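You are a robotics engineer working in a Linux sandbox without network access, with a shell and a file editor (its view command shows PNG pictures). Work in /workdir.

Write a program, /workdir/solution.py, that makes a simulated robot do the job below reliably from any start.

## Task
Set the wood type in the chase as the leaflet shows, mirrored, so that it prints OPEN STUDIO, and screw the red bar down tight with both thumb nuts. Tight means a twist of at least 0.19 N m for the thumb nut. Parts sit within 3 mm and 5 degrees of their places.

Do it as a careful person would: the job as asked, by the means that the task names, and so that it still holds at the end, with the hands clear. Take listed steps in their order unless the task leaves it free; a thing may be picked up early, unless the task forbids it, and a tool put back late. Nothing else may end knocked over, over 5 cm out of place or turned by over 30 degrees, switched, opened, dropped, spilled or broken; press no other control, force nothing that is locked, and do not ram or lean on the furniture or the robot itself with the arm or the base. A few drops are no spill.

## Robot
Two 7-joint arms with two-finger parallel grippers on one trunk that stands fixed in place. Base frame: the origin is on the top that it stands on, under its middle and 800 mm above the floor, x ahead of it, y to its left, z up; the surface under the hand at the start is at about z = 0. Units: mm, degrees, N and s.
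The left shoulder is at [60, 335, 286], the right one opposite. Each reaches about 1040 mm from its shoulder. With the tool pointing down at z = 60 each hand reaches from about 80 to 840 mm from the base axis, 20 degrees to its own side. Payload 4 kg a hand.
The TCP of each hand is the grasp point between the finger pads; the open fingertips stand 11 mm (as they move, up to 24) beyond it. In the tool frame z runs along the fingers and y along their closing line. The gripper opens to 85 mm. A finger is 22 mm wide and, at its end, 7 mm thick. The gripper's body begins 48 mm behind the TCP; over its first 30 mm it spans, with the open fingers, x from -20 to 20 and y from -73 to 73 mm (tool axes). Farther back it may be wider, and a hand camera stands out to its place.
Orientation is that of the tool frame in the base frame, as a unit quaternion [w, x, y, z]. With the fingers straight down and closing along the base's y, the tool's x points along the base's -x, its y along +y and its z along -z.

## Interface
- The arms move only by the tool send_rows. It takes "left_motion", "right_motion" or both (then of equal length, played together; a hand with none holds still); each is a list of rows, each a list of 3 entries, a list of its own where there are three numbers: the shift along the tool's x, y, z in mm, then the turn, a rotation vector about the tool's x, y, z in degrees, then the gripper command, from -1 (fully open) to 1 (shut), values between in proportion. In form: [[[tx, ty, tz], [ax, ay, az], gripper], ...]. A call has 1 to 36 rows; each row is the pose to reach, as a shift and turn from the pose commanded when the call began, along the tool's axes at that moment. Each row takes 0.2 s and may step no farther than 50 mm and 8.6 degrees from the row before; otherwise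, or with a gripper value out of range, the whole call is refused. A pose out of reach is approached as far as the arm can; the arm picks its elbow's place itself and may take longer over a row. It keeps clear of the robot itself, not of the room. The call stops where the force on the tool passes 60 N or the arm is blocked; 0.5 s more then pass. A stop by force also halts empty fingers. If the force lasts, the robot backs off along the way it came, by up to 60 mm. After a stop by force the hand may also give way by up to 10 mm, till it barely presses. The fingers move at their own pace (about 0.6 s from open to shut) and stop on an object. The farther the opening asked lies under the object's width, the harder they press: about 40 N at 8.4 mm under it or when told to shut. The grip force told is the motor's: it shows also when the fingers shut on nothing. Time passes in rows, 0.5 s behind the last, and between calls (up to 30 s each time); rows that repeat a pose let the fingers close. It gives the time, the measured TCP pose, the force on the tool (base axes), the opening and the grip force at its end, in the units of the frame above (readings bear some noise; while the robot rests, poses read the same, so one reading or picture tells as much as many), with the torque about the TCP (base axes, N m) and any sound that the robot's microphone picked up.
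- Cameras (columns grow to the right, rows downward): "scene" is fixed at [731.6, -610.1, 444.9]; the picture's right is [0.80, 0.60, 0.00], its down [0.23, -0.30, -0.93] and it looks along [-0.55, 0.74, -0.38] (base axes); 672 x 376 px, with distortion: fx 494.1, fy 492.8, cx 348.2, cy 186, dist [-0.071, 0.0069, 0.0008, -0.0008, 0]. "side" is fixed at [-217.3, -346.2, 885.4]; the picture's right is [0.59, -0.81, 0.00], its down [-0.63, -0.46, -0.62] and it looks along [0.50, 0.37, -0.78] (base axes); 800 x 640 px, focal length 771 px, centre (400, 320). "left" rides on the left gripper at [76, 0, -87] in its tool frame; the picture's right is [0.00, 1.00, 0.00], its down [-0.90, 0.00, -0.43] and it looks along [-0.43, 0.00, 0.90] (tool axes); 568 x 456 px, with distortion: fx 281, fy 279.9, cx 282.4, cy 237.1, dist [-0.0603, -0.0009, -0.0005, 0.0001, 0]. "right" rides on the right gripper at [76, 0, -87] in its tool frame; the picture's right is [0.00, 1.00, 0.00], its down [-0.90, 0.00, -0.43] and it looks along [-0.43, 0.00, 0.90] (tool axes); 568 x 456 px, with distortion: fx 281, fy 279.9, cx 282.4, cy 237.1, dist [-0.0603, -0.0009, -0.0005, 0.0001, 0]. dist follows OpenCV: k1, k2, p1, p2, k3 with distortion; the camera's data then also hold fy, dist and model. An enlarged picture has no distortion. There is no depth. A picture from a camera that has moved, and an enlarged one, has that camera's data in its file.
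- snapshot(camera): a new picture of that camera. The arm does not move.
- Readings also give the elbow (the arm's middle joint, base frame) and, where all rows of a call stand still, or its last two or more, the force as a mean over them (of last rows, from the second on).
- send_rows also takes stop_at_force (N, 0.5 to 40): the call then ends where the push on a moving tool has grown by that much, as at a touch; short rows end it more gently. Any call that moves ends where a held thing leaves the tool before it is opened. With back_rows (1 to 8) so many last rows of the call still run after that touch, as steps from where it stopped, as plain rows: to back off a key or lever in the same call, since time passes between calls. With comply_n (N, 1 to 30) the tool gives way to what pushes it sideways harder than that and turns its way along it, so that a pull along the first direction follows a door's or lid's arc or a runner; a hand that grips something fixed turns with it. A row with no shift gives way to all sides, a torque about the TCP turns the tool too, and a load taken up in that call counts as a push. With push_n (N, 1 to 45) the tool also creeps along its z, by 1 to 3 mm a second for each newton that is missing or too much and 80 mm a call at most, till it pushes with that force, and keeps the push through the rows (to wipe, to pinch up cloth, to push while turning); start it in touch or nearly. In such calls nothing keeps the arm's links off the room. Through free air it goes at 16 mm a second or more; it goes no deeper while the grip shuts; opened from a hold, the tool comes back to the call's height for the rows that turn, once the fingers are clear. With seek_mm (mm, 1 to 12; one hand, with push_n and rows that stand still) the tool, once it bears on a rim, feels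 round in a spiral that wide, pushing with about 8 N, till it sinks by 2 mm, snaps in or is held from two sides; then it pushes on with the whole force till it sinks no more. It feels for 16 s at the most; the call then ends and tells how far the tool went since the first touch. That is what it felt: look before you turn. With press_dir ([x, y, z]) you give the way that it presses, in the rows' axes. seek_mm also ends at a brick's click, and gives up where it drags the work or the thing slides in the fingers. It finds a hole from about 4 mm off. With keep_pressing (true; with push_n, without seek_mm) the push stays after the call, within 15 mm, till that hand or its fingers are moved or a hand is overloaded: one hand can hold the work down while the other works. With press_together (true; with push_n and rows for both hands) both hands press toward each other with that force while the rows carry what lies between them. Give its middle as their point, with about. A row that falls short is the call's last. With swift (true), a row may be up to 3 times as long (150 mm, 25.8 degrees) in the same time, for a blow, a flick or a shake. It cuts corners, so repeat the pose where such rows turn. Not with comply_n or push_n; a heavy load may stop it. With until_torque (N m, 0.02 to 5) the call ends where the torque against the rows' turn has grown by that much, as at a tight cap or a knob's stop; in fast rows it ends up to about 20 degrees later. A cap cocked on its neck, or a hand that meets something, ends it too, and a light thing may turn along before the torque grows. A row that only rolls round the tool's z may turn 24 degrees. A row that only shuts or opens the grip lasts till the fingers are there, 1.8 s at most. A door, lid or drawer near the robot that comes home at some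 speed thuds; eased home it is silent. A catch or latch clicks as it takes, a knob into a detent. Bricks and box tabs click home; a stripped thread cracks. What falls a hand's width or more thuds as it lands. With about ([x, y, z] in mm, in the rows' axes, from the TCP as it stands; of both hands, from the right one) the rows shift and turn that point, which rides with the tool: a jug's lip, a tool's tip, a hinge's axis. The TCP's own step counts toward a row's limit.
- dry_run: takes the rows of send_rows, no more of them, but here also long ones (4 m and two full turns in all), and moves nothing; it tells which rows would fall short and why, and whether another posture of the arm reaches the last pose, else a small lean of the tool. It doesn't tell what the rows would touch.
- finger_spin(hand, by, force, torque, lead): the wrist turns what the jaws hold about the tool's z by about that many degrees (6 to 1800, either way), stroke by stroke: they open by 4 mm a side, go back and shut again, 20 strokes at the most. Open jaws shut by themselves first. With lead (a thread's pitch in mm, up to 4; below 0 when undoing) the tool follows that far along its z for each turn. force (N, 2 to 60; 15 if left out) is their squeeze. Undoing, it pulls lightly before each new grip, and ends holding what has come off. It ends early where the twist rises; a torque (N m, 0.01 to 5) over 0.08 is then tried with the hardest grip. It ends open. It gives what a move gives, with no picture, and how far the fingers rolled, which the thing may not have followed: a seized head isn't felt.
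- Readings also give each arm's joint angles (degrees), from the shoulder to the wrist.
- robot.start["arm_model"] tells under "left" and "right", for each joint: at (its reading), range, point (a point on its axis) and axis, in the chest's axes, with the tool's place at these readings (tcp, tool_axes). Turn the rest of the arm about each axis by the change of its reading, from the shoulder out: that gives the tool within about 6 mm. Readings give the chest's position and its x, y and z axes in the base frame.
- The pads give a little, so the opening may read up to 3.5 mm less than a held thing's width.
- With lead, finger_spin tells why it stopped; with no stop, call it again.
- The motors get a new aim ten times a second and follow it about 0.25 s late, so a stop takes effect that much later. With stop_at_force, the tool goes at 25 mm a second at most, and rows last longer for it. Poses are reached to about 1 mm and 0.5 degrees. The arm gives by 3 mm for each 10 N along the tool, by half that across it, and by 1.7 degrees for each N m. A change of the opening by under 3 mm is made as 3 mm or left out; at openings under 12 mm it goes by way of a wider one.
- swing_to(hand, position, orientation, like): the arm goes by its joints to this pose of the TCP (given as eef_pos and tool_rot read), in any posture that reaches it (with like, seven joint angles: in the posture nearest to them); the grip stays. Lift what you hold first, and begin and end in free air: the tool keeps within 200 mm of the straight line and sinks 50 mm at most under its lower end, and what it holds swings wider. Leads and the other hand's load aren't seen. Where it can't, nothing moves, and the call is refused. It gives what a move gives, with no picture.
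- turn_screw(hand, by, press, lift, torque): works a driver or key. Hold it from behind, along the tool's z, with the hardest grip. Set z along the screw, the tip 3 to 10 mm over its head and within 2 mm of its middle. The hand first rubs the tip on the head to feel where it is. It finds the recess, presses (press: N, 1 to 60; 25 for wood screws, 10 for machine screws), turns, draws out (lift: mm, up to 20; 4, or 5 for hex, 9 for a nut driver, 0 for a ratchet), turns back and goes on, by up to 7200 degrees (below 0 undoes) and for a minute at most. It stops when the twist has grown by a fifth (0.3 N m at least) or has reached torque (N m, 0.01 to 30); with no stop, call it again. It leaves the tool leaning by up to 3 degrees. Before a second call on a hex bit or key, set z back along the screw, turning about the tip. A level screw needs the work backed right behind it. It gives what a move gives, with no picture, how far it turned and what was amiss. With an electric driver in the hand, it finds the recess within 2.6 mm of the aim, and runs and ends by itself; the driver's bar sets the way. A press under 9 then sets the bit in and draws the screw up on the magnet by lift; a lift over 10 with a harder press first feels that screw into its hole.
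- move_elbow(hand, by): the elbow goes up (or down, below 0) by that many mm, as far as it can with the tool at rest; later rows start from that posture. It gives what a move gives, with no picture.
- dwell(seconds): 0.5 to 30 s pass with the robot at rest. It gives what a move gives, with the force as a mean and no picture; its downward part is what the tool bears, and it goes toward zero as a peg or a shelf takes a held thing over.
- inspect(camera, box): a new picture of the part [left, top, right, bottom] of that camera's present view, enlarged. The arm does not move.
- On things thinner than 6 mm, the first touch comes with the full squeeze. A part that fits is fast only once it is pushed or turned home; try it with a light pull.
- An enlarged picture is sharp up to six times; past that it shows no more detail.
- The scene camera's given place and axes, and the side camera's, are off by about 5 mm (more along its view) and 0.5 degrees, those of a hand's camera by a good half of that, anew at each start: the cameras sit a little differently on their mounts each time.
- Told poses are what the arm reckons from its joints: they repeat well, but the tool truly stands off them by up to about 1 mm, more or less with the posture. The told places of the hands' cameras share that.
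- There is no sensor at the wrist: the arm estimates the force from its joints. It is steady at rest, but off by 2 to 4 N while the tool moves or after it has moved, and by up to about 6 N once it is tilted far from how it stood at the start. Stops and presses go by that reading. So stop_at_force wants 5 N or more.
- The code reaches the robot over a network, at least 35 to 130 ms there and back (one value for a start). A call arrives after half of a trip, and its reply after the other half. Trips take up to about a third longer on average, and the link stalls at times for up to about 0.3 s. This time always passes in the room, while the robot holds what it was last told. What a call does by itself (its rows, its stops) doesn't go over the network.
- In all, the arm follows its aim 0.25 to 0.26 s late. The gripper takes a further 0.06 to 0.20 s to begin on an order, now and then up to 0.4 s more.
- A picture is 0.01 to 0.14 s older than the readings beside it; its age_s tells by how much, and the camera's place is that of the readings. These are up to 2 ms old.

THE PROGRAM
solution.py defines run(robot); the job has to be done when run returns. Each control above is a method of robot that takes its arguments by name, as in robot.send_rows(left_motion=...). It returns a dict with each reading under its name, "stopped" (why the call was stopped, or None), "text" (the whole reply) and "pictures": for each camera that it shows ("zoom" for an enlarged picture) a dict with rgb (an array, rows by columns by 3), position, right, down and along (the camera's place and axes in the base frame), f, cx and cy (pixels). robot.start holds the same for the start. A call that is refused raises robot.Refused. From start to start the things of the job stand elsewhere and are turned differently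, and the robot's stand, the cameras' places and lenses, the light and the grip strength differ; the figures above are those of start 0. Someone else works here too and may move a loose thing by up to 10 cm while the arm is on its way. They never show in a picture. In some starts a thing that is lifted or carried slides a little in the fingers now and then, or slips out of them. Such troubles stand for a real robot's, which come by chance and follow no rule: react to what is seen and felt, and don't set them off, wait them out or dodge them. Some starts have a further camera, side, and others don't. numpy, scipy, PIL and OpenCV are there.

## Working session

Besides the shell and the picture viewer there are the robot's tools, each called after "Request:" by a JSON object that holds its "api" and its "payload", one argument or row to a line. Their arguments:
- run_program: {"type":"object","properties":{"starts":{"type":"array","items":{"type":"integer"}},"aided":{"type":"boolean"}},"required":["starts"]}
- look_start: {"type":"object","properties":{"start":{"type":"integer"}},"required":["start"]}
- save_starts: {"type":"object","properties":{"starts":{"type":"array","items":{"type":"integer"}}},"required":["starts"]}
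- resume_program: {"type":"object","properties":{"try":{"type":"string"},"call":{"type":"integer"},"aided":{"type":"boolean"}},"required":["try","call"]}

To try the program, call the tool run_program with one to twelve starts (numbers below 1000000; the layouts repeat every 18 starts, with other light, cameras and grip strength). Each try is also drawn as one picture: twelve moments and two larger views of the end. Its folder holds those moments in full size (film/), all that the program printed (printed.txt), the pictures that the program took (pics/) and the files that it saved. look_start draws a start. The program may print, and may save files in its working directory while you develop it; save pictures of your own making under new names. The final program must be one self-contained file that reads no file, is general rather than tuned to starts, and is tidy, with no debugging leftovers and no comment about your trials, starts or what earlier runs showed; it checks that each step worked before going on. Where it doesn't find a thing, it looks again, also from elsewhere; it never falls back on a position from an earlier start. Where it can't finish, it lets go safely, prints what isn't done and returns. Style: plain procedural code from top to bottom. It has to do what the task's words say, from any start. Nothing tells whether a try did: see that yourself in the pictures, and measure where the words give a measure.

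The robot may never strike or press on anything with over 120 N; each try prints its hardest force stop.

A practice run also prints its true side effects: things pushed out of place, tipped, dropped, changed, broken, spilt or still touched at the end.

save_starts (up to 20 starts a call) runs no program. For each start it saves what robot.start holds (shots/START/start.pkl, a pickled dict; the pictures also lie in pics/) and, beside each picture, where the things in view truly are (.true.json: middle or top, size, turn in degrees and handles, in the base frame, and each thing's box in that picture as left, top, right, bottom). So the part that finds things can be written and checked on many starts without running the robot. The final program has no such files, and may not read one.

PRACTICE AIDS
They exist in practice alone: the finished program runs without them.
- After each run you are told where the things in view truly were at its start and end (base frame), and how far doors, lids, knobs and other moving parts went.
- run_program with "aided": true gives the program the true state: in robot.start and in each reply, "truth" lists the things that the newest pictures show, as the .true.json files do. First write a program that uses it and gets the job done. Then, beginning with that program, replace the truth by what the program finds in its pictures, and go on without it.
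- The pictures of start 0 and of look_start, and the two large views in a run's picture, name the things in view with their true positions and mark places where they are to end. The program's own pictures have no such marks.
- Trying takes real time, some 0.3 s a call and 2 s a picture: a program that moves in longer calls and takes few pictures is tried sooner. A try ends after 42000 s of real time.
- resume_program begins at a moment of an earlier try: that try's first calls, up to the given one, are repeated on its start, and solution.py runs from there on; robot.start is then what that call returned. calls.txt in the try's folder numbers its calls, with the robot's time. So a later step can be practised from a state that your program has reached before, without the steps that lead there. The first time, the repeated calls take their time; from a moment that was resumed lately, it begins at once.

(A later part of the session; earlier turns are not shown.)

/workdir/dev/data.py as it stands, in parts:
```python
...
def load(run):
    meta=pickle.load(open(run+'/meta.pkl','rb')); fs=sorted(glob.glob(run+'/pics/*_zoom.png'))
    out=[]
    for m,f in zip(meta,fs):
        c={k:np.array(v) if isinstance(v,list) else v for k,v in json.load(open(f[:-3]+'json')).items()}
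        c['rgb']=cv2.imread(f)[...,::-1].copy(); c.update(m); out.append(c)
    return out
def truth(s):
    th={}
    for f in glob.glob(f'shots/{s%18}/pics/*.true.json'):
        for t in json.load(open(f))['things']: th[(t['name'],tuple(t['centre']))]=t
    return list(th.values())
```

```bash
cd /workdir && ls -la . src dev
```

```text
.:
total 60
drwxr-xr-x  9 agent agent  4096 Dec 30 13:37 .
drwxr-xr-x 22 root  root   4096 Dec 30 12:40 ..
drwxr-xr-x  2 agent agent  4096 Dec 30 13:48 dev
-rw-r--r--  1 agent agent   937 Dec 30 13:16 kin0.py
drwxr-xr-x  2 agent agent  4096 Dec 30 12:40 pics
drwxr-xr-x 28 agent agent  4096 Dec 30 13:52 runs
drwxr-xr-x 20 agent agent  4096 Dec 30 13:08 shots
-rw-r--r--  1 agent agent 10260 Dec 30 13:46 solution.py
drwxr-xr-x  2 agent agent  4096 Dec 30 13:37 src
drwxr-xr-x  3 agent agent  4096 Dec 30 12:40 start0
-rw-r--r--  1 agent agent   711 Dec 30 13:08 summ.py
drwxr-xr-x  2 agent agent  4096 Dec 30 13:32 tmp

dev:
total 60
drwxr-xr-x 2 agent agent 4096 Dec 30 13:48 .
drwxr-xr-x 9 agent agent 4096 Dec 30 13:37 ..
-rw-r--r-- 1 agent agent 2245 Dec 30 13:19 base0.py
-rw-r--r-- 1 agent agent  581 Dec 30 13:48 data.py
-rw-r--r-- 1 agent agent 3716 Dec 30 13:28 fit0.py
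-rw-r--r-- 1 agent agent 1864 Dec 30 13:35 k1.py
-rw-r--r-- 1 agent agent  631 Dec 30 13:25 m1.py
-rw-r--r-- 1 agent agent 1175 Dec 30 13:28 m2.py
-rw-r--r-- 1 agent agent 1160 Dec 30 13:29 m3.py
-rw-r--r-- 1 agent agent 1749 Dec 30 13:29 m4.py
-rw-r--r-- 1 agent agent 1481 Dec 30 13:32 m5.py
-rw-r--r-- 1 agent agent 1922 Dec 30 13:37 mv.py
-rw-r--r-- 1 agent agent  492 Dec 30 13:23 rect.py
-rw-r--r-- 1 agent agent 1705 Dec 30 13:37 t_bar.py
-rw-r--r-- 1 agent agent 2230 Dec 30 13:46 t_survey.py

src:
total 20
drwxr-xr-x 2 agent agent 4096 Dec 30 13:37 .
drwxr-xr-x 9 agent agent 4096 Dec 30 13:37 ..
-rw-r--r-- 1 agent agent  437 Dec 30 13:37 00_head.py
-rw-r--r-- 1 agent agent 1641 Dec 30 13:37 10_geometry.py
-rw-r--r-- 1 agent agent 4030 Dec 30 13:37 20_arm.py
```

```bash
cd /workdir && cat src/00_head.py src/10_geometry.py src/20_arm.py
```

```text
"""Sets OPEN STUDIO in wood type, mirrored, in the chase and screws the red bar down. Units: mm, degrees, N."""
from itertools import product

import cv2
import numpy as np
from numpy.linalg import norm
from scipy.spatial.transform import Rotation

X, Y, Z = np.eye(3)

# The robot.
HANDS = ("right", "left")
SIDE = {"right": -1, "left": 1}
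DOWN = np.diag([-1.0, 1.0, -1.0])
JOINT_LIMITS = np.array([160, 110, 75, 144, 130, 112, 165])


# ---------------------------------------------------------------- geometry

def turn(axis, degrees):
    return cv2.Rodrigues(np.radians(degrees) * np.asarray(axis, float))[0]


def turn_vector(R):
    return Rotation.from_matrix(R).as_rotvec(degrees=True)


def frame(R=np.eye(3), p=(0, 0, 0)):
    T = np.eye(4)
    T[:3, :3], T[:3, 3] = R, p
    return T


def shift(x=0, y=0, z=0):
    return frame(p=(x, y, z))


def twist(x):
    """The pose of a shift (mm) and a rotation vector (degrees)."""
    return frame(turn(x[3:6], 1), x[:3])


def inverse(T):
    return frame(T[:3, :3].T, -T[:3, :3].T @ T[:3, 3])


def apply(T, points):
    return np.asarray(points, float) @ T[:3, :3].T + T[:3, 3]


def apart(A, B):
    """The distance (mm) and the angle (degrees) between two poses."""
    return norm(A[:3, 3] - B[:3, 3]), norm(turn_vector(A[:3, :3].T @ B[:3, :3]))


def heading(T):
    return np.degrees(np.arctan2(T[1, 0] - T[0, 1], T[0, 0] + T[1, 1]))


def slope(direction):
    """The angle of a unit vector from straight up."""
    return np.degrees(np.arccos(np.clip(direction[2], -1, 1)))


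def corners(low, high):
    return np.array(list(product(*zip(low, high))), float)


def box_distance(points, low, high):
    """The signed distance of points from a box."""
    out = np.maximum(low - points, points - high)
    return norm(np.maximum(out, 0), axis=-1) + np.minimum(out.max(-1), 0)


def box_surface(low, high, step):
    axes = [np.linspace(a, b, int((b - a) / step) + 2) for a, b in zip(low, high)]
    grid = np.stack(np.meshgrid(*axes), -1).reshape(-1, 3)
    return grid[((grid == low) | (grid == high)).any(1)]


# ---------------------------------------------------------------- arm model

def chain(job, hand, angles):
    """The tool's pose and each joint's place and axis at these joint angles."""
    model = job["robot"].start["arm_model"][hand]
    T = frame(np.array(job["reading"]["chest axes"]).T, job["reading"]["chest position"])
    places, axes = [], []
    for angle, at, point, axis in zip(angles, model["at"], model["point"], model["axis"]):
        places.append(T[:3, :3] @ point + T[:3, 3])
        axes.append(T[:3, :3] @ axis)
        R = turn(axis, angle - at)
        T = T @ frame(R, point - R @ point)
    return T @ frame(np.array(model["tool_axes"]).T, model["tcp"]), np.array(places), np.array(axes)


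def track(job, hand, angles, goal, rounds=2):
    """The joint angles that reach a near pose with the least motion, as the arm's controller does; or None."""
    angles = np.array(angles, float)
    for _ in range(rounds):
        T, places, axes = chain(job, hand, angles)
        error = np.r_[(goal[:3, 3] - T[:3, 3]) / 300, cv2.Rodrigues(goal[:3, :3] @ T[:3, :3].T)[0][:, 0]]
        J = np.r_[np.cross(axes, T[:3, 3] - places).T / 300, axes.T]
        angles += np.degrees(J.T @ np.linalg.solve(J @ J.T + 1e-4 * np.eye(6), error))
    return angles if norm(error) < 0.03 else None


def comfortable(angles, spare=0):
    """Whether the elbow is up and all joints are clear of their ends."""
    return (angles is not None and (np.abs(angles) <= JOINT_LIMITS - spare * np.array([1, 0, 1, 0.1, 1, 0.5, 1])).all()
            and angles[1] > -5 and angles[3] > 14 + spare / 2)


def posture(job, hand, goal):
    """The joint angles that reach a pose with the elbow on top, or None."""
    upright, places, axes = chain(job, hand, np.zeros(7))
    upper, fore, wrist = np.diff([places[1, 2], places[3, 2], places[5, 2], upright[2, 3]])
    reach = apply(goal, (0, 0, -wrist)) - places[1]
    span = norm(reach)
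    if not upper - fore < span < upper + fore:
        return None
    azimuth = np.degrees(np.arctan2(reach[1], reach[0]))
    lean = slope(reach / span) - np.degrees(np.arccos((upper ** 2 + span ** 2 - fore ** 2) / (2 * upper * span)))
    bend = np.degrees(np.arccos((span ** 2 - upper ** 2 - fore ** 2) / (2 * upper * fore)))
    rest = (turn(Z, azimuth) @ turn(Y, lean + bend)).T @ goal[:3, :3] @ upright[:3, :3].T
    swivel = (np.degrees(np.arctan2(rest[1, 2], rest[0, 2])) + 90) % 180 - 90
    rest = turn(Z, -swivel) @ rest
    angles = np.array([azimuth, lean, 0, bend, swivel, np.degrees(np.arctan2(rest[0, 2], rest[2, 2])),
                       np.degrees(np.arctan2(rest[1, 0], rest[1, 1]))])
    angles[::2] *= np.sign(axes[::2, 2])
    angles = track(job, hand, angles, goal, 4)
    return angles if comfortable(angles, 12) else None


def tool_pose(job, hand):
    w, x, y, z = job["reading"][hand + "_tool_rot"]
    return frame(Rotation.from_quat([x, y, z, w]).as_matrix(), job["reading"][hand + "_eef_pos"])


def joint_angles(job, hand):
    return np.array(job["reading"][hand + "_joint angles"])


def finger_gap(job, hand):
    return job["reading"][hand + "_finger_gap"]


def finger_tip(opening):
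    """How far the fingertips stand beyond the TCP: they swing on links 57.5 mm long."""
    return np.sqrt(57.5 ** 2 - (opening / 2 - 5.7) ** 2) - 33


def hand_boxes(opening):
    """The hand as boxes (low and high corner) in the tool frame. The two pads come first."""
    tip, y = finger_tip(opening), opening / 2
    finger = [((-11, y, tip - 38), (11, y + 7.5, tip)), ((-7.5, y, tip - 38), (7.5, y + 13.5, tip - 6)),
              ((-14, y - 4, tip - 60), (14, y + 31, tip - 38))]
    boxes = []
    for low, high in finger:
        boxes += [(low, high), ((low[0], -high[1], low[2]), (high[0], -low[1], high[2]))]
    boxes += [((-20, -62 - y / 4, -96), (20, 62 + y / 4, -46)), ((-47, -42, -150), (38, 42, -82)),
              ((38, -24, -125), (98, 24, -82)), ((35, -46, -170), (79, 46, -136)), ((-44, -44, -350), (44, 44, -150))]
    return np.array(boxes, float)
```

```bash
cd /workdir && cat dev/mv.py dev/t_survey.py dev/data.py dev/fit0.py summ.py
```

```text
def line(start, goal, step=45, swing=8, long_way=False):
    vector = turn_vector(start[:3, :3].T @ goal[:3, :3])
    if long_way:
        vector *= 1 - 360 / max(norm(vector), 1e-6)
    count = int(max(norm(goal[:3, 3] - start[:3, 3]) / step, norm(vector) / swing)) + 1
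    return [frame(start[:3, :3] @ turn(vector, k / count), start[:3, 3] + (goal[:3, 3] - start[:3, 3]) * k / count) for k in range(1, count + 1)]
def send(job, hand, poses, opening, **options):
    for first in range(0, len(poses), 36):
        here = inverse(tool_pose(job, hand))
        rows = [[(here @ T)[:3, 3], turn_vector((here @ T)[:3, :3]), float(np.clip(1 - opening / 42.5, -1, 1))] for T in poses[first:first + 36]]
        job["reading"] = job["robot"].send_rows(**{hand + "_motion": rows}, **options)
        if job["reading"]["stopped"]: break
    return job["reading"]["stopped"]
def swing(job, hand, goal):
    x, y, z, w = Rotation.from_matrix(goal[:3, :3]).as_quat()
    job["reading"] = job["robot"].swing_to(hand=hand, position=goal[:3, 3], orientation=[w, x, y, z], like=posture(job, hand, goal))
def go(job, hand, goal, opening=85, **kw):
    step = kw.pop('step', 45)
    for long_way in (False, True):
        poses = line(tool_pose(job, hand), goal, step, long_way=long_way); q = joint_angles(job, hand)
        for T in poses:
            q = track(job, hand, q, T)
            if not comfortable(q): break
        else:
            return send(job, hand, poses, opening, **kw)
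    print('swing', hand, np.round(goal[:3, 3]), joint_angles(job, hand)); swing(job, hand, goal)
def say(job, tag, h='right'):
    r = job['reading']; print(tag, 't%.1f' % r['time'], r[h + '_eef_pos'], 'F', r[h + '_force'], 'gap', r[h + '_finger_gap'], r[h + '_grip_force'], (r['stopped'] or '')[:150], [l[:200] for l in r['text'].splitlines() if not l.startswith(('left_', 'right_', 'time', 'chest', 'right joints', 'left joints', 'stopped'))])
import pickle
def picture(job, hand, box, tag):
    r = job['robot'].inspect(camera=hand, box=[int(round(b)) for b in box]); job['reading'] = r if hand + '_eef_pos' in r else job['reading']
    job['meta'].append(dict(hand=hand, tool=tool_pose(job, hand), tag=tag, opening=finger_gap(job, hand), q={h: joint_angles(job, h) for h in HANDS}))
def zoom(job, hand, P, k, tag):
    c = job['robot'].start['pictures'][hand]
    p = apply(inverse(tool_pose(job, hand)), P) - [76, 0, -87]; d = p @ [-.43, 0, .903]
    u, v = c['cx'] + c['f'] * p[1] / d, c['cy'] + c['f'] * (p @ [-.903, 0, -.43]) / d; a, b = 284 / k, 228 / k
    u = np.clip(u, a, 568 - a); v = np.clip(v, b, 456 - b)
    picture(job, hand, [u - a, v - b, u + a, v + b], tag)
def rest(job, hand):
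    send(job, hand, [tool_pose(job, hand)], 85)
def run(robot):
    job = dict(robot=robot, reading=robot.start, meta=[])
    strip = [t for t in robot.start['truth'] if 'strip' in t['name']][0]['centre']; C = np.array([strip[0] - 138, strip[1], 15])
    home = {h: frame(turn(Z, 90 * SIDE[h]) @ DOWN, [380, 476 * SIDE[h], 350]) for h in HANDS}
    for h in HANDS: send(job, h, line(tool_pose(job, h), shift(0, 0, 350 - tool_pose(job, h)[2, 3]) @ tool_pose(job, h)), 85)
    for h in sorted(HANDS, key=lambda h: -SIDE[h] * tool_pose(job, h)[1, 3]): go(job, h, home[h])
    for h in ('left', 'right'):
        s = SIDE[h]
        for x, y in ((380, 476), (450, 356), (330, 236), (400, 116), (250, -4), (380, -124)):
            go(job, h, frame(turn(Z, 90 * s) @ DOWN, [x, y * s, 350])); rest(job, h)
            picture(job, h, [0, 0, 568, 456], 'wide')
            for u in (20, 155, 290): picture(job, h, [u, 45, u + 258, 252], 'tile')
        for yaw, tilt in ((40, 0), (110, -15), (180, 10), (250, 0)):
            R = turn(Z, yaw * s) @ turn(Y, tilt) @ DOWN; T = frame(R, C - 270 * R @ np.array([-.15, 0, 1]) - R @ [76, 0, -87])
            if posture(job, h, T) is None: print('no view', h, yaw); continue
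            go(job, h, T); rest(job, h); zoom(job, h, C, 1.5, 'chase'); zoom(job, h, C + [-58, 0, 15], 3.3, 'studs')
        go(job, h, frame(turn(Z, 180 * s) @ DOWN, [380, 100 * s, 350])); go(job, h, home[h])
    pickle.dump(job['meta'], open('meta.pkl', 'wb'))
import cv2,numpy as np,pickle,glob,json
def load(run):
    meta=pickle.load(open(run+'/meta.pkl','rb')); fs=sorted(glob.glob(run+'/pics/*_zoom.png'))
    out=[]
    for m,f in zip(meta,fs):
        c={k:np.array(v) if isinstance(v,list) else v for k,v in json.load(open(f[:-3]+'json')).items()}
        c['rgb']=cv2.imread(f)[...,::-1].copy(); c.update(m); out.append(c)
    return out
def truth(s):
    th={}
    for f in glob.glob(f'shots/{s%18}/pics/*.true.json'):
        for t in json.load(open(f))['things']: th[(t['name'],tuple(t['centre']))]=t
    return list(th.values())
import cv2,numpy as np,pickle
from scipy.spatial.transform import Rotation as Rot
from scipy.optimize import least_squares
np.set_printoptions(precision=2,suppress=True,linewidth=200)
def frame(R, p):
    T = np.eye(4); T[:3, :3] = R; T[:3, 3] = p; return T
def twist(x): return frame(Rot.from_rotvec(x[3:6],degrees=True).as_matrix(), x[:3])
def cam(p): return frame(np.c_[p['right'],p['down'],p['along']],p['position'])
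def seg(a,b,n1,n2,rho,n):
    a,b=np.array(a,float),np.array(b,float); t=(b-a)/np.linalg.norm(b-a); s=(np.arange(n)+.5)/n*.9+.05
    return np.c_[a+s[:,None]*(b-a),np.tile(np.r_[t,n1,n2,rho],(n,1))]
def box(lo,hi,rho,n,which='tvb'):
    out=[];E=np.eye(3)
    for k in range(3):
        i,j=(k+1)%3,(k+2)%3
        for si in (-1,1):
            for sj in (-1,1):
                a=np.array(lo,float);b=a.copy();b[k]=hi[k]
                a[i]=b[i]=hi[i] if si>0 else lo[i]; a[j]=b[j]=hi[j] if sj>0 else lo[j]
                kind='v' if k==2 else ('t' if a[2]==hi[2] else 'b')
                if kind in which: out.append(seg(a,b,si*E[i],sj*E[j],rho,n[k]))
    return np.vstack(out)
def ring(c,r,n,rho=0):
    a=np.arange(n)*2*np.pi/n; d=np.c_[np.cos(a),np.sin(a),0*a]
    return np.c_[c+r*d,-d[:,1],d[:,0],0*a,d,np.tile([0,0,1.],(n,1)),np.full(n,rho)]
def proj(E,M,v):
    eye=np.linalg.inv(M)[:3,3]; P,t,a,b,rho=E[:,:3],E[:,3:6],E[:,6:9],E[:,9:12],E[:,12:13]
    ray=eye-P; fa=(a*ray).sum(1)>0; fb=(b*ray).sum(1)>0
    n=np.cross(ray,t); n/=np.linalg.norm(n,axis=1)[:,None]; n*=np.sign((n*(a+b)).sum(1))[:,None]
    n=np.where((fa&fb)[:,None],(a+b)*.7071,n)
    P=P+rho*(n-a-b)
    C=P@M[:3,:3].T+M[:3,3]; D=t@M[:3,:3].T
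    uv=C[:,:2]/C[:,2:]*v['f']+[v['cx']-.5,v['cy']-.5]
    d=D[:,:2]-C[:,:2]/C[:,2:]*D[:,2:]; d/=np.linalg.norm(d,axis=1)[:,None]
    return uv,np.c_[-d[:,1],d[:,0]],fa|fb,C[:,2]/v['f']
def search(v,uv,nrm,reach):
    if 'img' not in v: v['img']=cv2.GaussianBlur(v['rgb'].astype(np.float32),(0,0),.7)
    K=int(np.ceil(reach.max()))+2; s=np.arange(-K,K+1); tan=nrm[:,::-1]*[1,-1]
    pr=0
    for o in (-2,0,2):
        g=(uv[:,None]+s[None,:,None]*nrm[:,None]+o*tan[:,None]).astype(np.float32)
        pr=pr+cv2.remap(v['img'],g[...,0],g[...,1],cv2.INTER_LINEAR,borderMode=cv2.BORDER_REPLICATE)/3
    g=np.linalg.norm(pr[:,2:]-pr[:,:-2],axis=2); s=s[2:-2]
    pk=(g[:,1:-1]>=g[:,2:])&(g[:,1:-1]>g[:,:-2])&(g[:,1:-1]>6)
    sc=pk*np.sqrt(g[:,1:-1])*np.exp(-(s/reach[:,None])**2)*(abs(s)<=reach[:,None]+.5)
    k=sc.argmax(1); i=np.arange(len(k)); a,b,c=g[i,k],g[i,k+1],g[i,k+2]
    off=s[k]+.5*(a-c)/np.minimum(a-2*b+c,-1e-6)
    H,W=v['rgb'].shape[:2]
    return off,(sc[i,k]>0)&(uv[:,0]>3)&(uv[:,0]<W-4)&(uv[:,1]>3)&(uv[:,1]<H-4),b
def fit(x,fn,views,reaches,prior):
    x=np.array(x,float); x0=x.copy()
    for reach in reaches:
        obs=[]
        for k,v in enumerate(views):
            uv,n,vis,mm=proj(*fn(x,k),v); off,ok,g=search(v,uv,n,np.maximum(reach/mm,1.5))
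            ok&=vis; obs.append((ok,uv[ok]+off[ok,None]*n[ok],n[ok],mm[ok]))
        def res(x):
            return np.concatenate([((proj(*fn(x,k),v)[0][o[0]]-o[1])*o[2]).sum(1)*o[3] for k,(v,o) in enumerate(zip(views,obs))])
        r=res(x); J=np.stack([(res(x+1e-3*e)-r)*1e3 for e in np.eye(len(x))],1); d=np.zeros(len(x))
        for _ in range(6):
            w=1/(1+((r+J@d)/(reach/4))**2)**2
            d=-np.linalg.solve(J.T@(J*w[:,None])+np.diag(prior**2.),J.T@(w*r)+prior**2.*(x-x0))
        x+=d
    return x,np.median(abs(r+J@d)),len(r)
def draw(v,E,M,k=1):
    im=cv2.resize(v['rgb'][...,::-1],None,fx=k,fy=k,interpolation=cv2.INTER_CUBIC); uv,n,vis,_=proj(E,M,v)
    for p in uv[vis]: cv2.circle(im,tuple((((p+.5)*k-.5)*16).astype(int)),12,(0,0,255),-1,cv2.LINE_AA,4)
    return im
import json,glob,pickle,sys
for s in map(int,sys.argv[1:]):
    th={}
    for f in glob.glob(f'shots/{s}/pics/*.true.json'):
        for t in json.load(open(f))['things']:
            th[(t['name'],tuple(t.get('centre',[])))]=t
    st=pickle.load(open(f'shots/{s}/start.pkl','rb'))
    print('==',s,list(st['pictures']),st['left_eef_pos'],st['right_eef_pos'],st['chest position'],len(th))
    print('; '.join(f"{t['name'].replace('letter ','').replace(' block','').replace('blank ','').replace('spacing ','').replace('red foot ','').replace('thumb ','')} {int(t['centre'][0])},{int(t['centre'][1])},{int(t['centre'][2])} y{int(t['yaw'])}"+(f" T{t['tilt']}" if t['tilt'] else '') for k,t in sorted(th.items())))
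```

View /workdir/start0/pics/000_side.png

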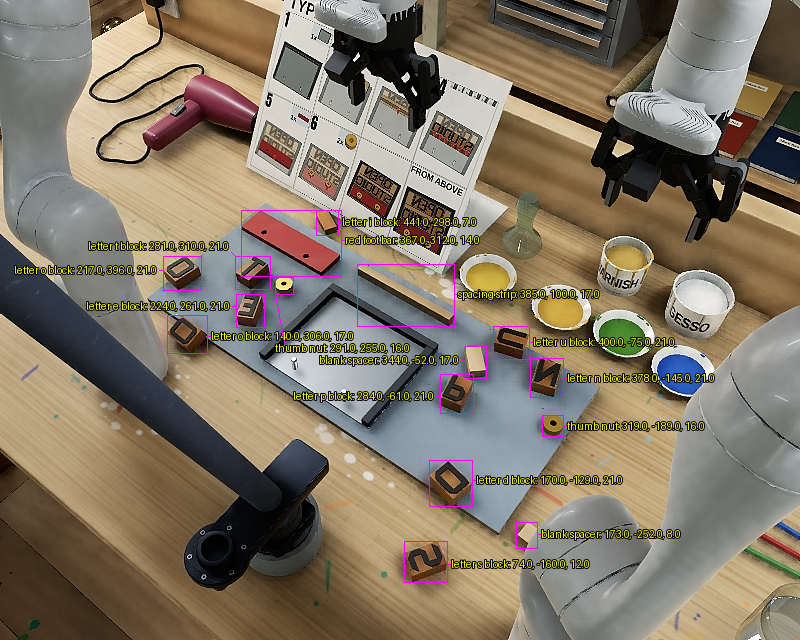

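```bash
cd /workdir && python3 summ.py $(seq 0 17); ls runs; python3 -c "
import sys; sys.path.insert(0,'dev')
from data import *
for t in truth(0): print(t)
"
```

```text
== 0 ['scene', 'right', 'left', 'side'] [429.6, 162.6, 293.0] [414.4, -199.9, 329.7] [-0.1, -0.0, 285.8] 16
spacer 173,-252,8 y175; spacer 344,-52,17 y133; d 170,-129,21 y-12; e 224,261,21 y-63; i 441,298,7 y-142 T90; n 378,-145,21 y-74; o 140,306,17 y-4 T20; o 217,396,21 y-99; p 284,-61,21 y101; s 74,-160,12 y57; t 281,310,21 y-90; u 400,-75,21 y-164; bar 367,312,14 y-90; strip 385,100,17 y-90; nut 291,255,16 y-103; nut 319,-189,16 y-69
== 1 ['scene', 'right', 'left', 'side'] [494.2, 227.1, 255.4] [484.7, -246.5, 295.4] [-0.2, -0.0, 285.8] 16
spacer 189,-229,13 y160 T13; spacer 281,-110,17 y-90; d 77,-69,12 y-72; e 217,251,21 y124; i 281,246,21 y-90; n 391,-193,21 y89; o 197,310,21 y-90; o 221,404,21 y101; p 281,-46,21 y-90; s 246,-300,12 y5; t 384,463,12 y-7; u 367,-97,21 y-27; bar 367,312,14 y-90; strip 385,100,17 y-90; nut 274,455,7 y-176; nut 356,-28,16 y-176
== 2 ['scene', 'right', 'left', 'side'] [452.2, 86.1, 320.5] [464.9, -281.7, 345.8] [0.2, -0.0, 285.8] 16
spacer 147,-264,8 y-79; spacer 311,-178,17 y-2; d 88,-87,12 y69; e 283,196,21 y178; i 354,174,21 y89; n 430,-109,21 y64; o 211,226,21 y167; o 271,345,21 y-117; p 331,-96,21 y-90; s 243,-133,21 y141; t 484,304,12 y178; u 411,-246,21 y33; bar 417,262,14 y-90; strip 435,50,17 y-90; nut 315,-252,16 y79; nut 352,265,16 y-76
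== 3 ['scene', 'right', 'left', 'side'] [498.9, 215.0, 244.6] [463.9, -284.2, 254.3] [-0.1, -0.0, 285.8] 16
spacer 26,-204,8 y-172; spacer 281,-110,17 y-90; d 241,-228,17 y-135 T13; e 150,253,20 y117 T22; i 276,323,21 y-150; n 308,-174,21 y-16; o 197,310,21 y-90; o 218,407,21 y109; p 281,-46,21 y-90; s 218,-117,21 y100; t 280,500,12 y-84; u 400,-66,21 y-87; bar 367,312,14 y-90; strip 385,100,17 y-90; nut 287,408,16 y-176; nut 364,-161,16 y46
== 4 ['scene', 'right', 'left', 'side'] [540.4, -58.0, 289.9] [415.8, -527.5, 305.3] [0.1, -0.0, 285.9] 16
spacer 194,-344,14 y131 T17; spacer 350,-251,17 y-89; d 201,-210,20 y-69 T21; e 305,224,21 y-94; i 321,179,21 y89; n 475,-288,18 y4 T29; o 209,150,21 y44; o 215,239,21 y11; p 411,-212,21 y-153; s 298,-427,12 y-153; t 490,213,14 y-9 T90; u 407,-321,21 y-112; bar 417,162,14 y-90; strip 435,-50,17 y-90; nut 320,336,7 y-145; nut 333,-312,16 y138
== 5 ['scene', 'right', 'left', 'side'] [539.9, 60.8, 299.7] [475.1, -388.9, 328.6] [-0.0, 0.1, 285.8] 16
spacer 205,-314,16 y143 T23; spacer 422,-134,17 y31; d 136,-249,12 y-88; e 247,146,21 y-90; i 354,140,21 y-38; n 307,-206,21 y-84; o 226,242,21 y51; o 229,309,21 y-136; p 458,-207,21 y134; s 175,-172,12 y78; t 349,379,12 y-141; u 397,-289,21 y9; bar 417,212,14 y-90; strip 435,0,17 y-90; nut 323,249,16 y15; nut 397,-192,16 y-116
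== 6 ['scene', 'right', 'left', 'side'] [444.0, 120.2, 271.2] [467.1, -276.5, 354.3] [-0.0, -0.1, 285.7] 16
spacer 250,-277,12 y-66 T32; spacer 475,-179,14 y-114 T17; d 262,-157,21 y19; e 283,184,21 y178; i 331,196,21 y-90; n 415,-160,21 y-90; o 247,324,21 y-90; o 265,262,21 y-69; p 348,-107,21 y-146; s 190,-167,17 y-64 T14; t 350,239,21 y-118; u 398,-222,21 y-60; bar 417,262,14 y-90; strip 435,50,17 y-90; nut 331,324,16 y-90; nut 399,-75,16 y83
== 7 ['scene', 'right', 'left', 'side'] [433.1, 153.9, 330.7] [487.8, -239.1, 282.2] [-0.1, 0.0, 285.7] 16
spacer 140,-276,8 y-122; spacer 452,-149,17 y139; d 280,-190,21 y-104; e 247,196,21 y-90; i 331,196,21 y-90; n 432,-240,21 y-69; o 247,260,21 y-90; o 247,324,21 y-90; p 360,-250,21 y-170; s 187,-203,16 y-93 T14; t 331,260,21 y-90; u 387,-101,21 y172; bar 417,262,14 y-90; strip 435,50,17 y-90; nut 423,438,7 y-70; nut 473,-91,11 y-21 T43
== 8 ['scene', 'right', 'left', 'side'] [536.7, 86.4, 256.3] [482.4, -250.6, 273.2] [-0.1, 0.1, 285.8] 16
spacer 141,-221,8 y-77; spacer 463,-177,17 y7; d 297,-349,12 y-68; e 211,251,21 y-66; i 331,196,21 y-90; n 399,-230,21 y72; o 211,340,21 y176; o 286,268,21 y-153; p 318,-173,21 y-59; s 191,-154,16 y-177 T24; t 479,332,16 y-2 T24; u 477,-233,18 y80 T17; bar 417,262,14 y-90; strip 435,50,17 y-90; nut 374,425,7 y66; nut 474,-107,11 y-83 T42
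== 9 ['scene', 'right', 'left', 'side'] [541.0, 59.7, 303.1] [405.0, -362.4, 317.4] [0.1, 0.2, 285.8] 16
spacer 149,-318,8 y-142; spacer 474,-287,14 y-100 T18; d 162,-196,12 y-79; e 215,152,21 y180; i 352,162,21 y-96; n 391,-225,21 y158; o 247,274,21 y-90; o 278,214,21 y-5; p 426,-132,21 y-108; s 258,-184,21 y-96; t 351,293,21 y70; u 391,-288,21 y-17; bar 417,212,14 y-90; strip 435,0,17 y-90; nut 331,-123,16 y-90; nut 476,286,9 y-105 T19
== 10 ['scene', 'right', 'left', 'side'] [442.3, 124.7, 324.8] [419.1, -346.7, 282.3] [-0.1, -0.0, 285.8] 16
spacer 248,-264,16 y-21 T22; spacer 344,-257,17 y-49; d 107,-91,12 y-121; e 236,203,21 y-33; i 331,196,21 y-90; n 448,-259,21 y-170; o 247,260,21 y-90; o 250,313,21 y-176; p 320,-171,21 y10; s 147,-204,12 y90; t 331,260,21 y-90; u 415,-96,21 y-90; bar 417,262,14 y-90; strip 435,50,17 y-90; nut 345,445,7 y111; nut 472,-194,12 y-138 T52
== 11 ['scene', 'right', 'left', 'side'] [458.2, 45.8, 259.5] [464.4, -282.2, 261.2] [0.0, 0.1, 285.9] 16
spacer 222,-339,8 y110; spacer 402,-98,17 y24; d 51,-82,12 y-174; e 158,210,21 y86; i 292,199,21 y-15; n 302,-160,21 y137; o 195,351,21 y157; o 197,260,21 y-90; p 281,-96,21 y-90; s 243,-278,17 y51 T13; t 281,260,21 y-90; u 406,-235,21 y1; bar 381,342,14 y-69; strip 385,50,17 y-90; nut 281,324,16 y-90; nut 335,-254,16 y24
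== 12 ['scene', 'right', 'left', 'side'] [415.5, 198.8, 298.5] [432.2, -156.8, 307.8] [-0.1, 0.0, 285.7] 16
spacer 276,-167,17 y109; spacer 418,-203,17 y-53; d 106,-31,12 y150; e 247,246,21 y-90; i 342,283,21 y142; n 448,-137,21 y-113; o 247,310,21 y-90; o 278,399,21 y1; p 331,-46,21 y-90; s 156,-126,12 y-36; t 409,451,12 y77; u 335,-112,21 y-65; bar 417,312,14 y-90; strip 435,100,17 y-90; nut 331,-174,16 y-90; nut 357,355,16 y-10
== 13 ['scene', 'right', 'left', 'side'] [422.9, 181.5, 292.2] [401.4, -223.0, 284.7] [-0.1, 0.0, 285.7] 16
spacer 273,-272,8 y-99; spacer 395,-77,17 y-115; d 125,-130,12 y-123; e 227,241,21 y95; i 331,246,21 y-90; n 422,-168,21 y47; o 216,366,21 y156; o 247,310,21 y-90; p 474,-53,18 y-88 T21; s 282,-201,21 y34; t 331,310,21 y-90; u 317,-50,21 y58; bar 410,379,14 y98; strip 435,100,17 y-90; nut 331,-174,16 y-90; nut 346,461,7 y102
== 14 ['scene', 'right', 'left', 'side'] [444.3, 117.1, 288.4] [452.8, -300.4, 306.2] [-0.2, -0.1, 285.8] 16
spacer 252,-320,8 y75; spacer 431,-245,17 y-25; d 195,-98,18 y-146 T17; e 247,196,21 y-90; i 331,196,21 y-90; n 333,-154,21 y167; o 225,352,21 y76; o 247,260,21 y-90; p 331,-96,21 y-90; s 125,-151,12 y98; t 362,377,17 y179 T15; u 461,-86,21 y-61; bar 417,262,14 y-90; strip 435,50,17 y-90; nut 340,242,16 y-123; nut 429,-185,16 y-52
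== 15 ['scene', 'right', 'left', 'side'] [436.8, 323.6, 318.5] [372.8, -47.8, 347.8] [-0.1, -0.0, 285.9] 16
spacer 141,-153,14 y115 T15; spacer 354,3,17 y145; d 219,-61,21 y-59; e 202,280,21 y108; i 421,496,12 y-142; n 413,-111,21 y-28; o 171,376,21 y20; o 228,443,21 y10; p 268,15,21 y138; s 125,15,12 y-121; t 299,363,21 y109; u 349,-119,21 y59; bar 367,362,14 y-90; strip 385,150,17 y-90; nut 304,514,7 y-16; nut 362,-56,16 y104
== 16 ['scene', 'right', 'left', 'side'] [541.1, -44.8, 324.4] [446.4, -503.6, 271.3] [-0.1, -0.3, 285.9] 16
spacer 193,-317,15 y-8 T21; spacer 265,-284,17 y-60; d 46,-161,12 y49; e 165,156,21 y117; i 281,146,21 y-90; n 365,-210,21 y-90; o 197,210,21 y-90; o 247,286,21 y121; p 281,-146,21 y-90; s 239,-388,12 y-125; t 281,210,21 y-90; u 398,-148,21 y-114; bar 367,212,14 y-90; strip 385,0,17 y-90; nut 379,-305,16 y60; nut 408,367,7 y-175
== 17 ['scene', 'right', 'left', 'side'] [424.9, 175.7, 317.9] [436.6, -142.0, 286.0] [0.0, -0.1, 285.9] 16
spacer 225,-206,17 y-134; spacer 342,-192,17 y-119; d 53,-103,12 y7; e 197,246,21 y-90; i 290,306,21 y147; n 406,-198,21 y-153; o 157,383,21 y12; o 172,300,21 y27; p 305,-74,21 y-169; s 130,-83,12 y97; t 301,424,17 y180 T17; u 197,-30,21 y-101; bar 367,312,14 y-90; strip 385,100,17 y-90; nut 275,240,16 y66; nut 423,-43,11 y-94 T38
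002_start0
003_start0
004_start0
005_start7
006_start7
007_start7
008_start9
009_start9
010_start0
010_start4
011_start1
011_start2
011_start3
011_start5
011_start6
011_start7
011_start8
011_start9
012_start10
012_start11
012_start12
012_start13
012_start14
012_start15
012_start16
012_start17
{'name': 'blank spacer', 'centre': [344.0, -52.0, 17.0], 'size': [22.0, 42.0, 16.0], 'yaw': 133.0, 'tilt': 0, 'foot_top_z': [9.0, 25.0], 'box': [80, 75, 127, 118]}
{'name': 'letter o block', 'centre': [140.0, 306.0, 17.0], 'size': [34.0, 42.0, 23.0], 'yaw': -4.0, 'tilt': 20, 'foot_top_z': [0.0, 33.0]}
{'name': 'letter p block', 'centre': [284.0, -61.0, 21.0], 'size': [30.0, 42.0, 23.0], 'yaw': 101.0, 'tilt': 0, 'foot_top_z': [9.0, 32.0], 'box': [55, 12, 111, 67]}
{'name': 'letter e block', 'centre': [224.0, 261.0, 21.0], 'size': [26.0, 42.0, 23.0], 'yaw': -63.0, 'tilt': 0, 'foot_top_z': [9.0, 32.0], 'box': [363, -23, 402, 2]}
{'name': 'letter n block', 'centre': [378.0, -145.0, 21.0], 'size': [33.0, 42.0, 23.0], 'yaw': -74.0, 'tilt': 0, 'foot_top_z': [9.0, 32.0], 'box': [14, 107, 66, 151]}
{'name': 'blank spacer', 'centre': [173.0, -252.0, 8.0], 'size': [22.0, 42.0, 16.0], 'yaw': 175.0, 'tilt': 0, 'foot_top_z': [0.0, 16.0]}
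{'name': 'letter s block', 'centre': [74.0, -160.0, 12.0], 'size': [29.0, 42.0, 23.0], 'yaw': 57.0, 'tilt': 0, 'foot_top_z': [0.0, 23.0]}
{'name': 'letter t block', 'centre': [281.0, 310.0, 21.0], 'size': [28.0, 42.0, 23.0], 'yaw': -90.0, 'tilt': 0, 'foot_top_z': [9.0, 32.0], 'box': [397, 8, 440, 58]}
{'name': 'letter u block', 'centre': [400.0, -75.0, 21.0], 'size': [31.0, 42.0, 23.0], 'yaw': -164.0, 'tilt': 0, 'foot_top_z': [9.0, 32.0], 'box': [70, 127, 120, 164]}
{'name': 'letter d block', 'centre': [170.0, -129.0, 21.0], 'size': [32.0, 42.0, 23.0], 'yaw': -12.0, 'tilt': 0, 'foot_top_z': [9.0, 32.0]}
{'name': 'letter i block', 'centre': [441.0, 298.0, 7.0], 'size': [13.0, 42.0, 23.0], 'yaw': -142.0, 'tilt': 90, 'foot_top_z': [0.0, 13.0], 'box': [366, 158, 403, 190]}
{'name': 'letter o block', 'centre': [217.0, 396.0, 21.0], 'size': [34.0, 42.0, 23.0], 'yaw': -99.0, 'tilt': 0, 'foot_top_z': [9.0, 32.0], 'box': [476, -15, 519, 5]}
{'name': 'spacing strip', 'centre': [385.0, 100.0, 17.0], 'size': [169.0, 13.0, 16.0], 'yaw': -90.0, 'tilt': 0, 'foot_top_z': [9.0, 25.0], 'box': [160, 124, 301, 137]}
{'name': 'red foot bar', 'centre': [367.0, 312.0, 14.0], 'size': [169.0, 46.0, 9.0], 'yaw': -90.0, 'tilt': 0, 'foot_top_z': [9.0, 18.0], 'box': [335, 94, 479, 138]}
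{'name': 'thumb nut', 'centre': [291.0, 255.0, 16.0], 'size': [26.0, 26.0, 13.0], 'yaw': -103.0, 'tilt': 0, 'foot_top_z': [9.0, 22.0], 'box': [353, 28, 380, 56]}
{'name': 'thumb nut', 'centre': [319.0, -189.0, 16.0], 'size': [26.0, 26.0, 13.0], 'yaw': -69.0, 'tilt': 0, 'foot_top_z': [9.0, 22.0], 'box': [-17, 69, 11, 96]}
```

```bash
cd /workdir && cat > dev/sheet.py <<'EOF'
import sys; sys.path.insert(0,'dev')
from data import *
def sheet(ims, cols, w):
    ims=[cv2.resize(i,(w,int(w*ims[0].shape[0]/ims[0].shape[1])),interpolation=cv2.INTER_AREA) for i in ims]
    while len(ims)%cols: ims.append(np.zeros_like(ims[0]))
    return np.vstack([np.hstack(ims[i:i+cols]) for i in range(0,len(ims),cols)])
if __name__=='__main__':
    vs=load(sys.argv[1]); cv2.imwrite('tmp/a.png',sheet([v['rgb'][...,::-1] for v in vs if v['tag']==sys.argv[2]],4,480))
    print([(v['tag'],v['rgb'].shape,round(v['f'])) for v in vs[:5]+vs[24:27]])
EOF
python3 dev/sheet.py runs/010_start0 wide
```

```text
[('wide', (453, 568, 3), 238), ('tile', (453, 568, 3), 552), ('tile', (453, 568, 3), 587), ('tile', (453, 568, 3), 551), ('wide', (453, 568, 3), 238), ('chase', (453, 568, 3), 386), ('studs', (453, 568, 3), 850), ('chase', (453, 568, 3), 386)]
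```

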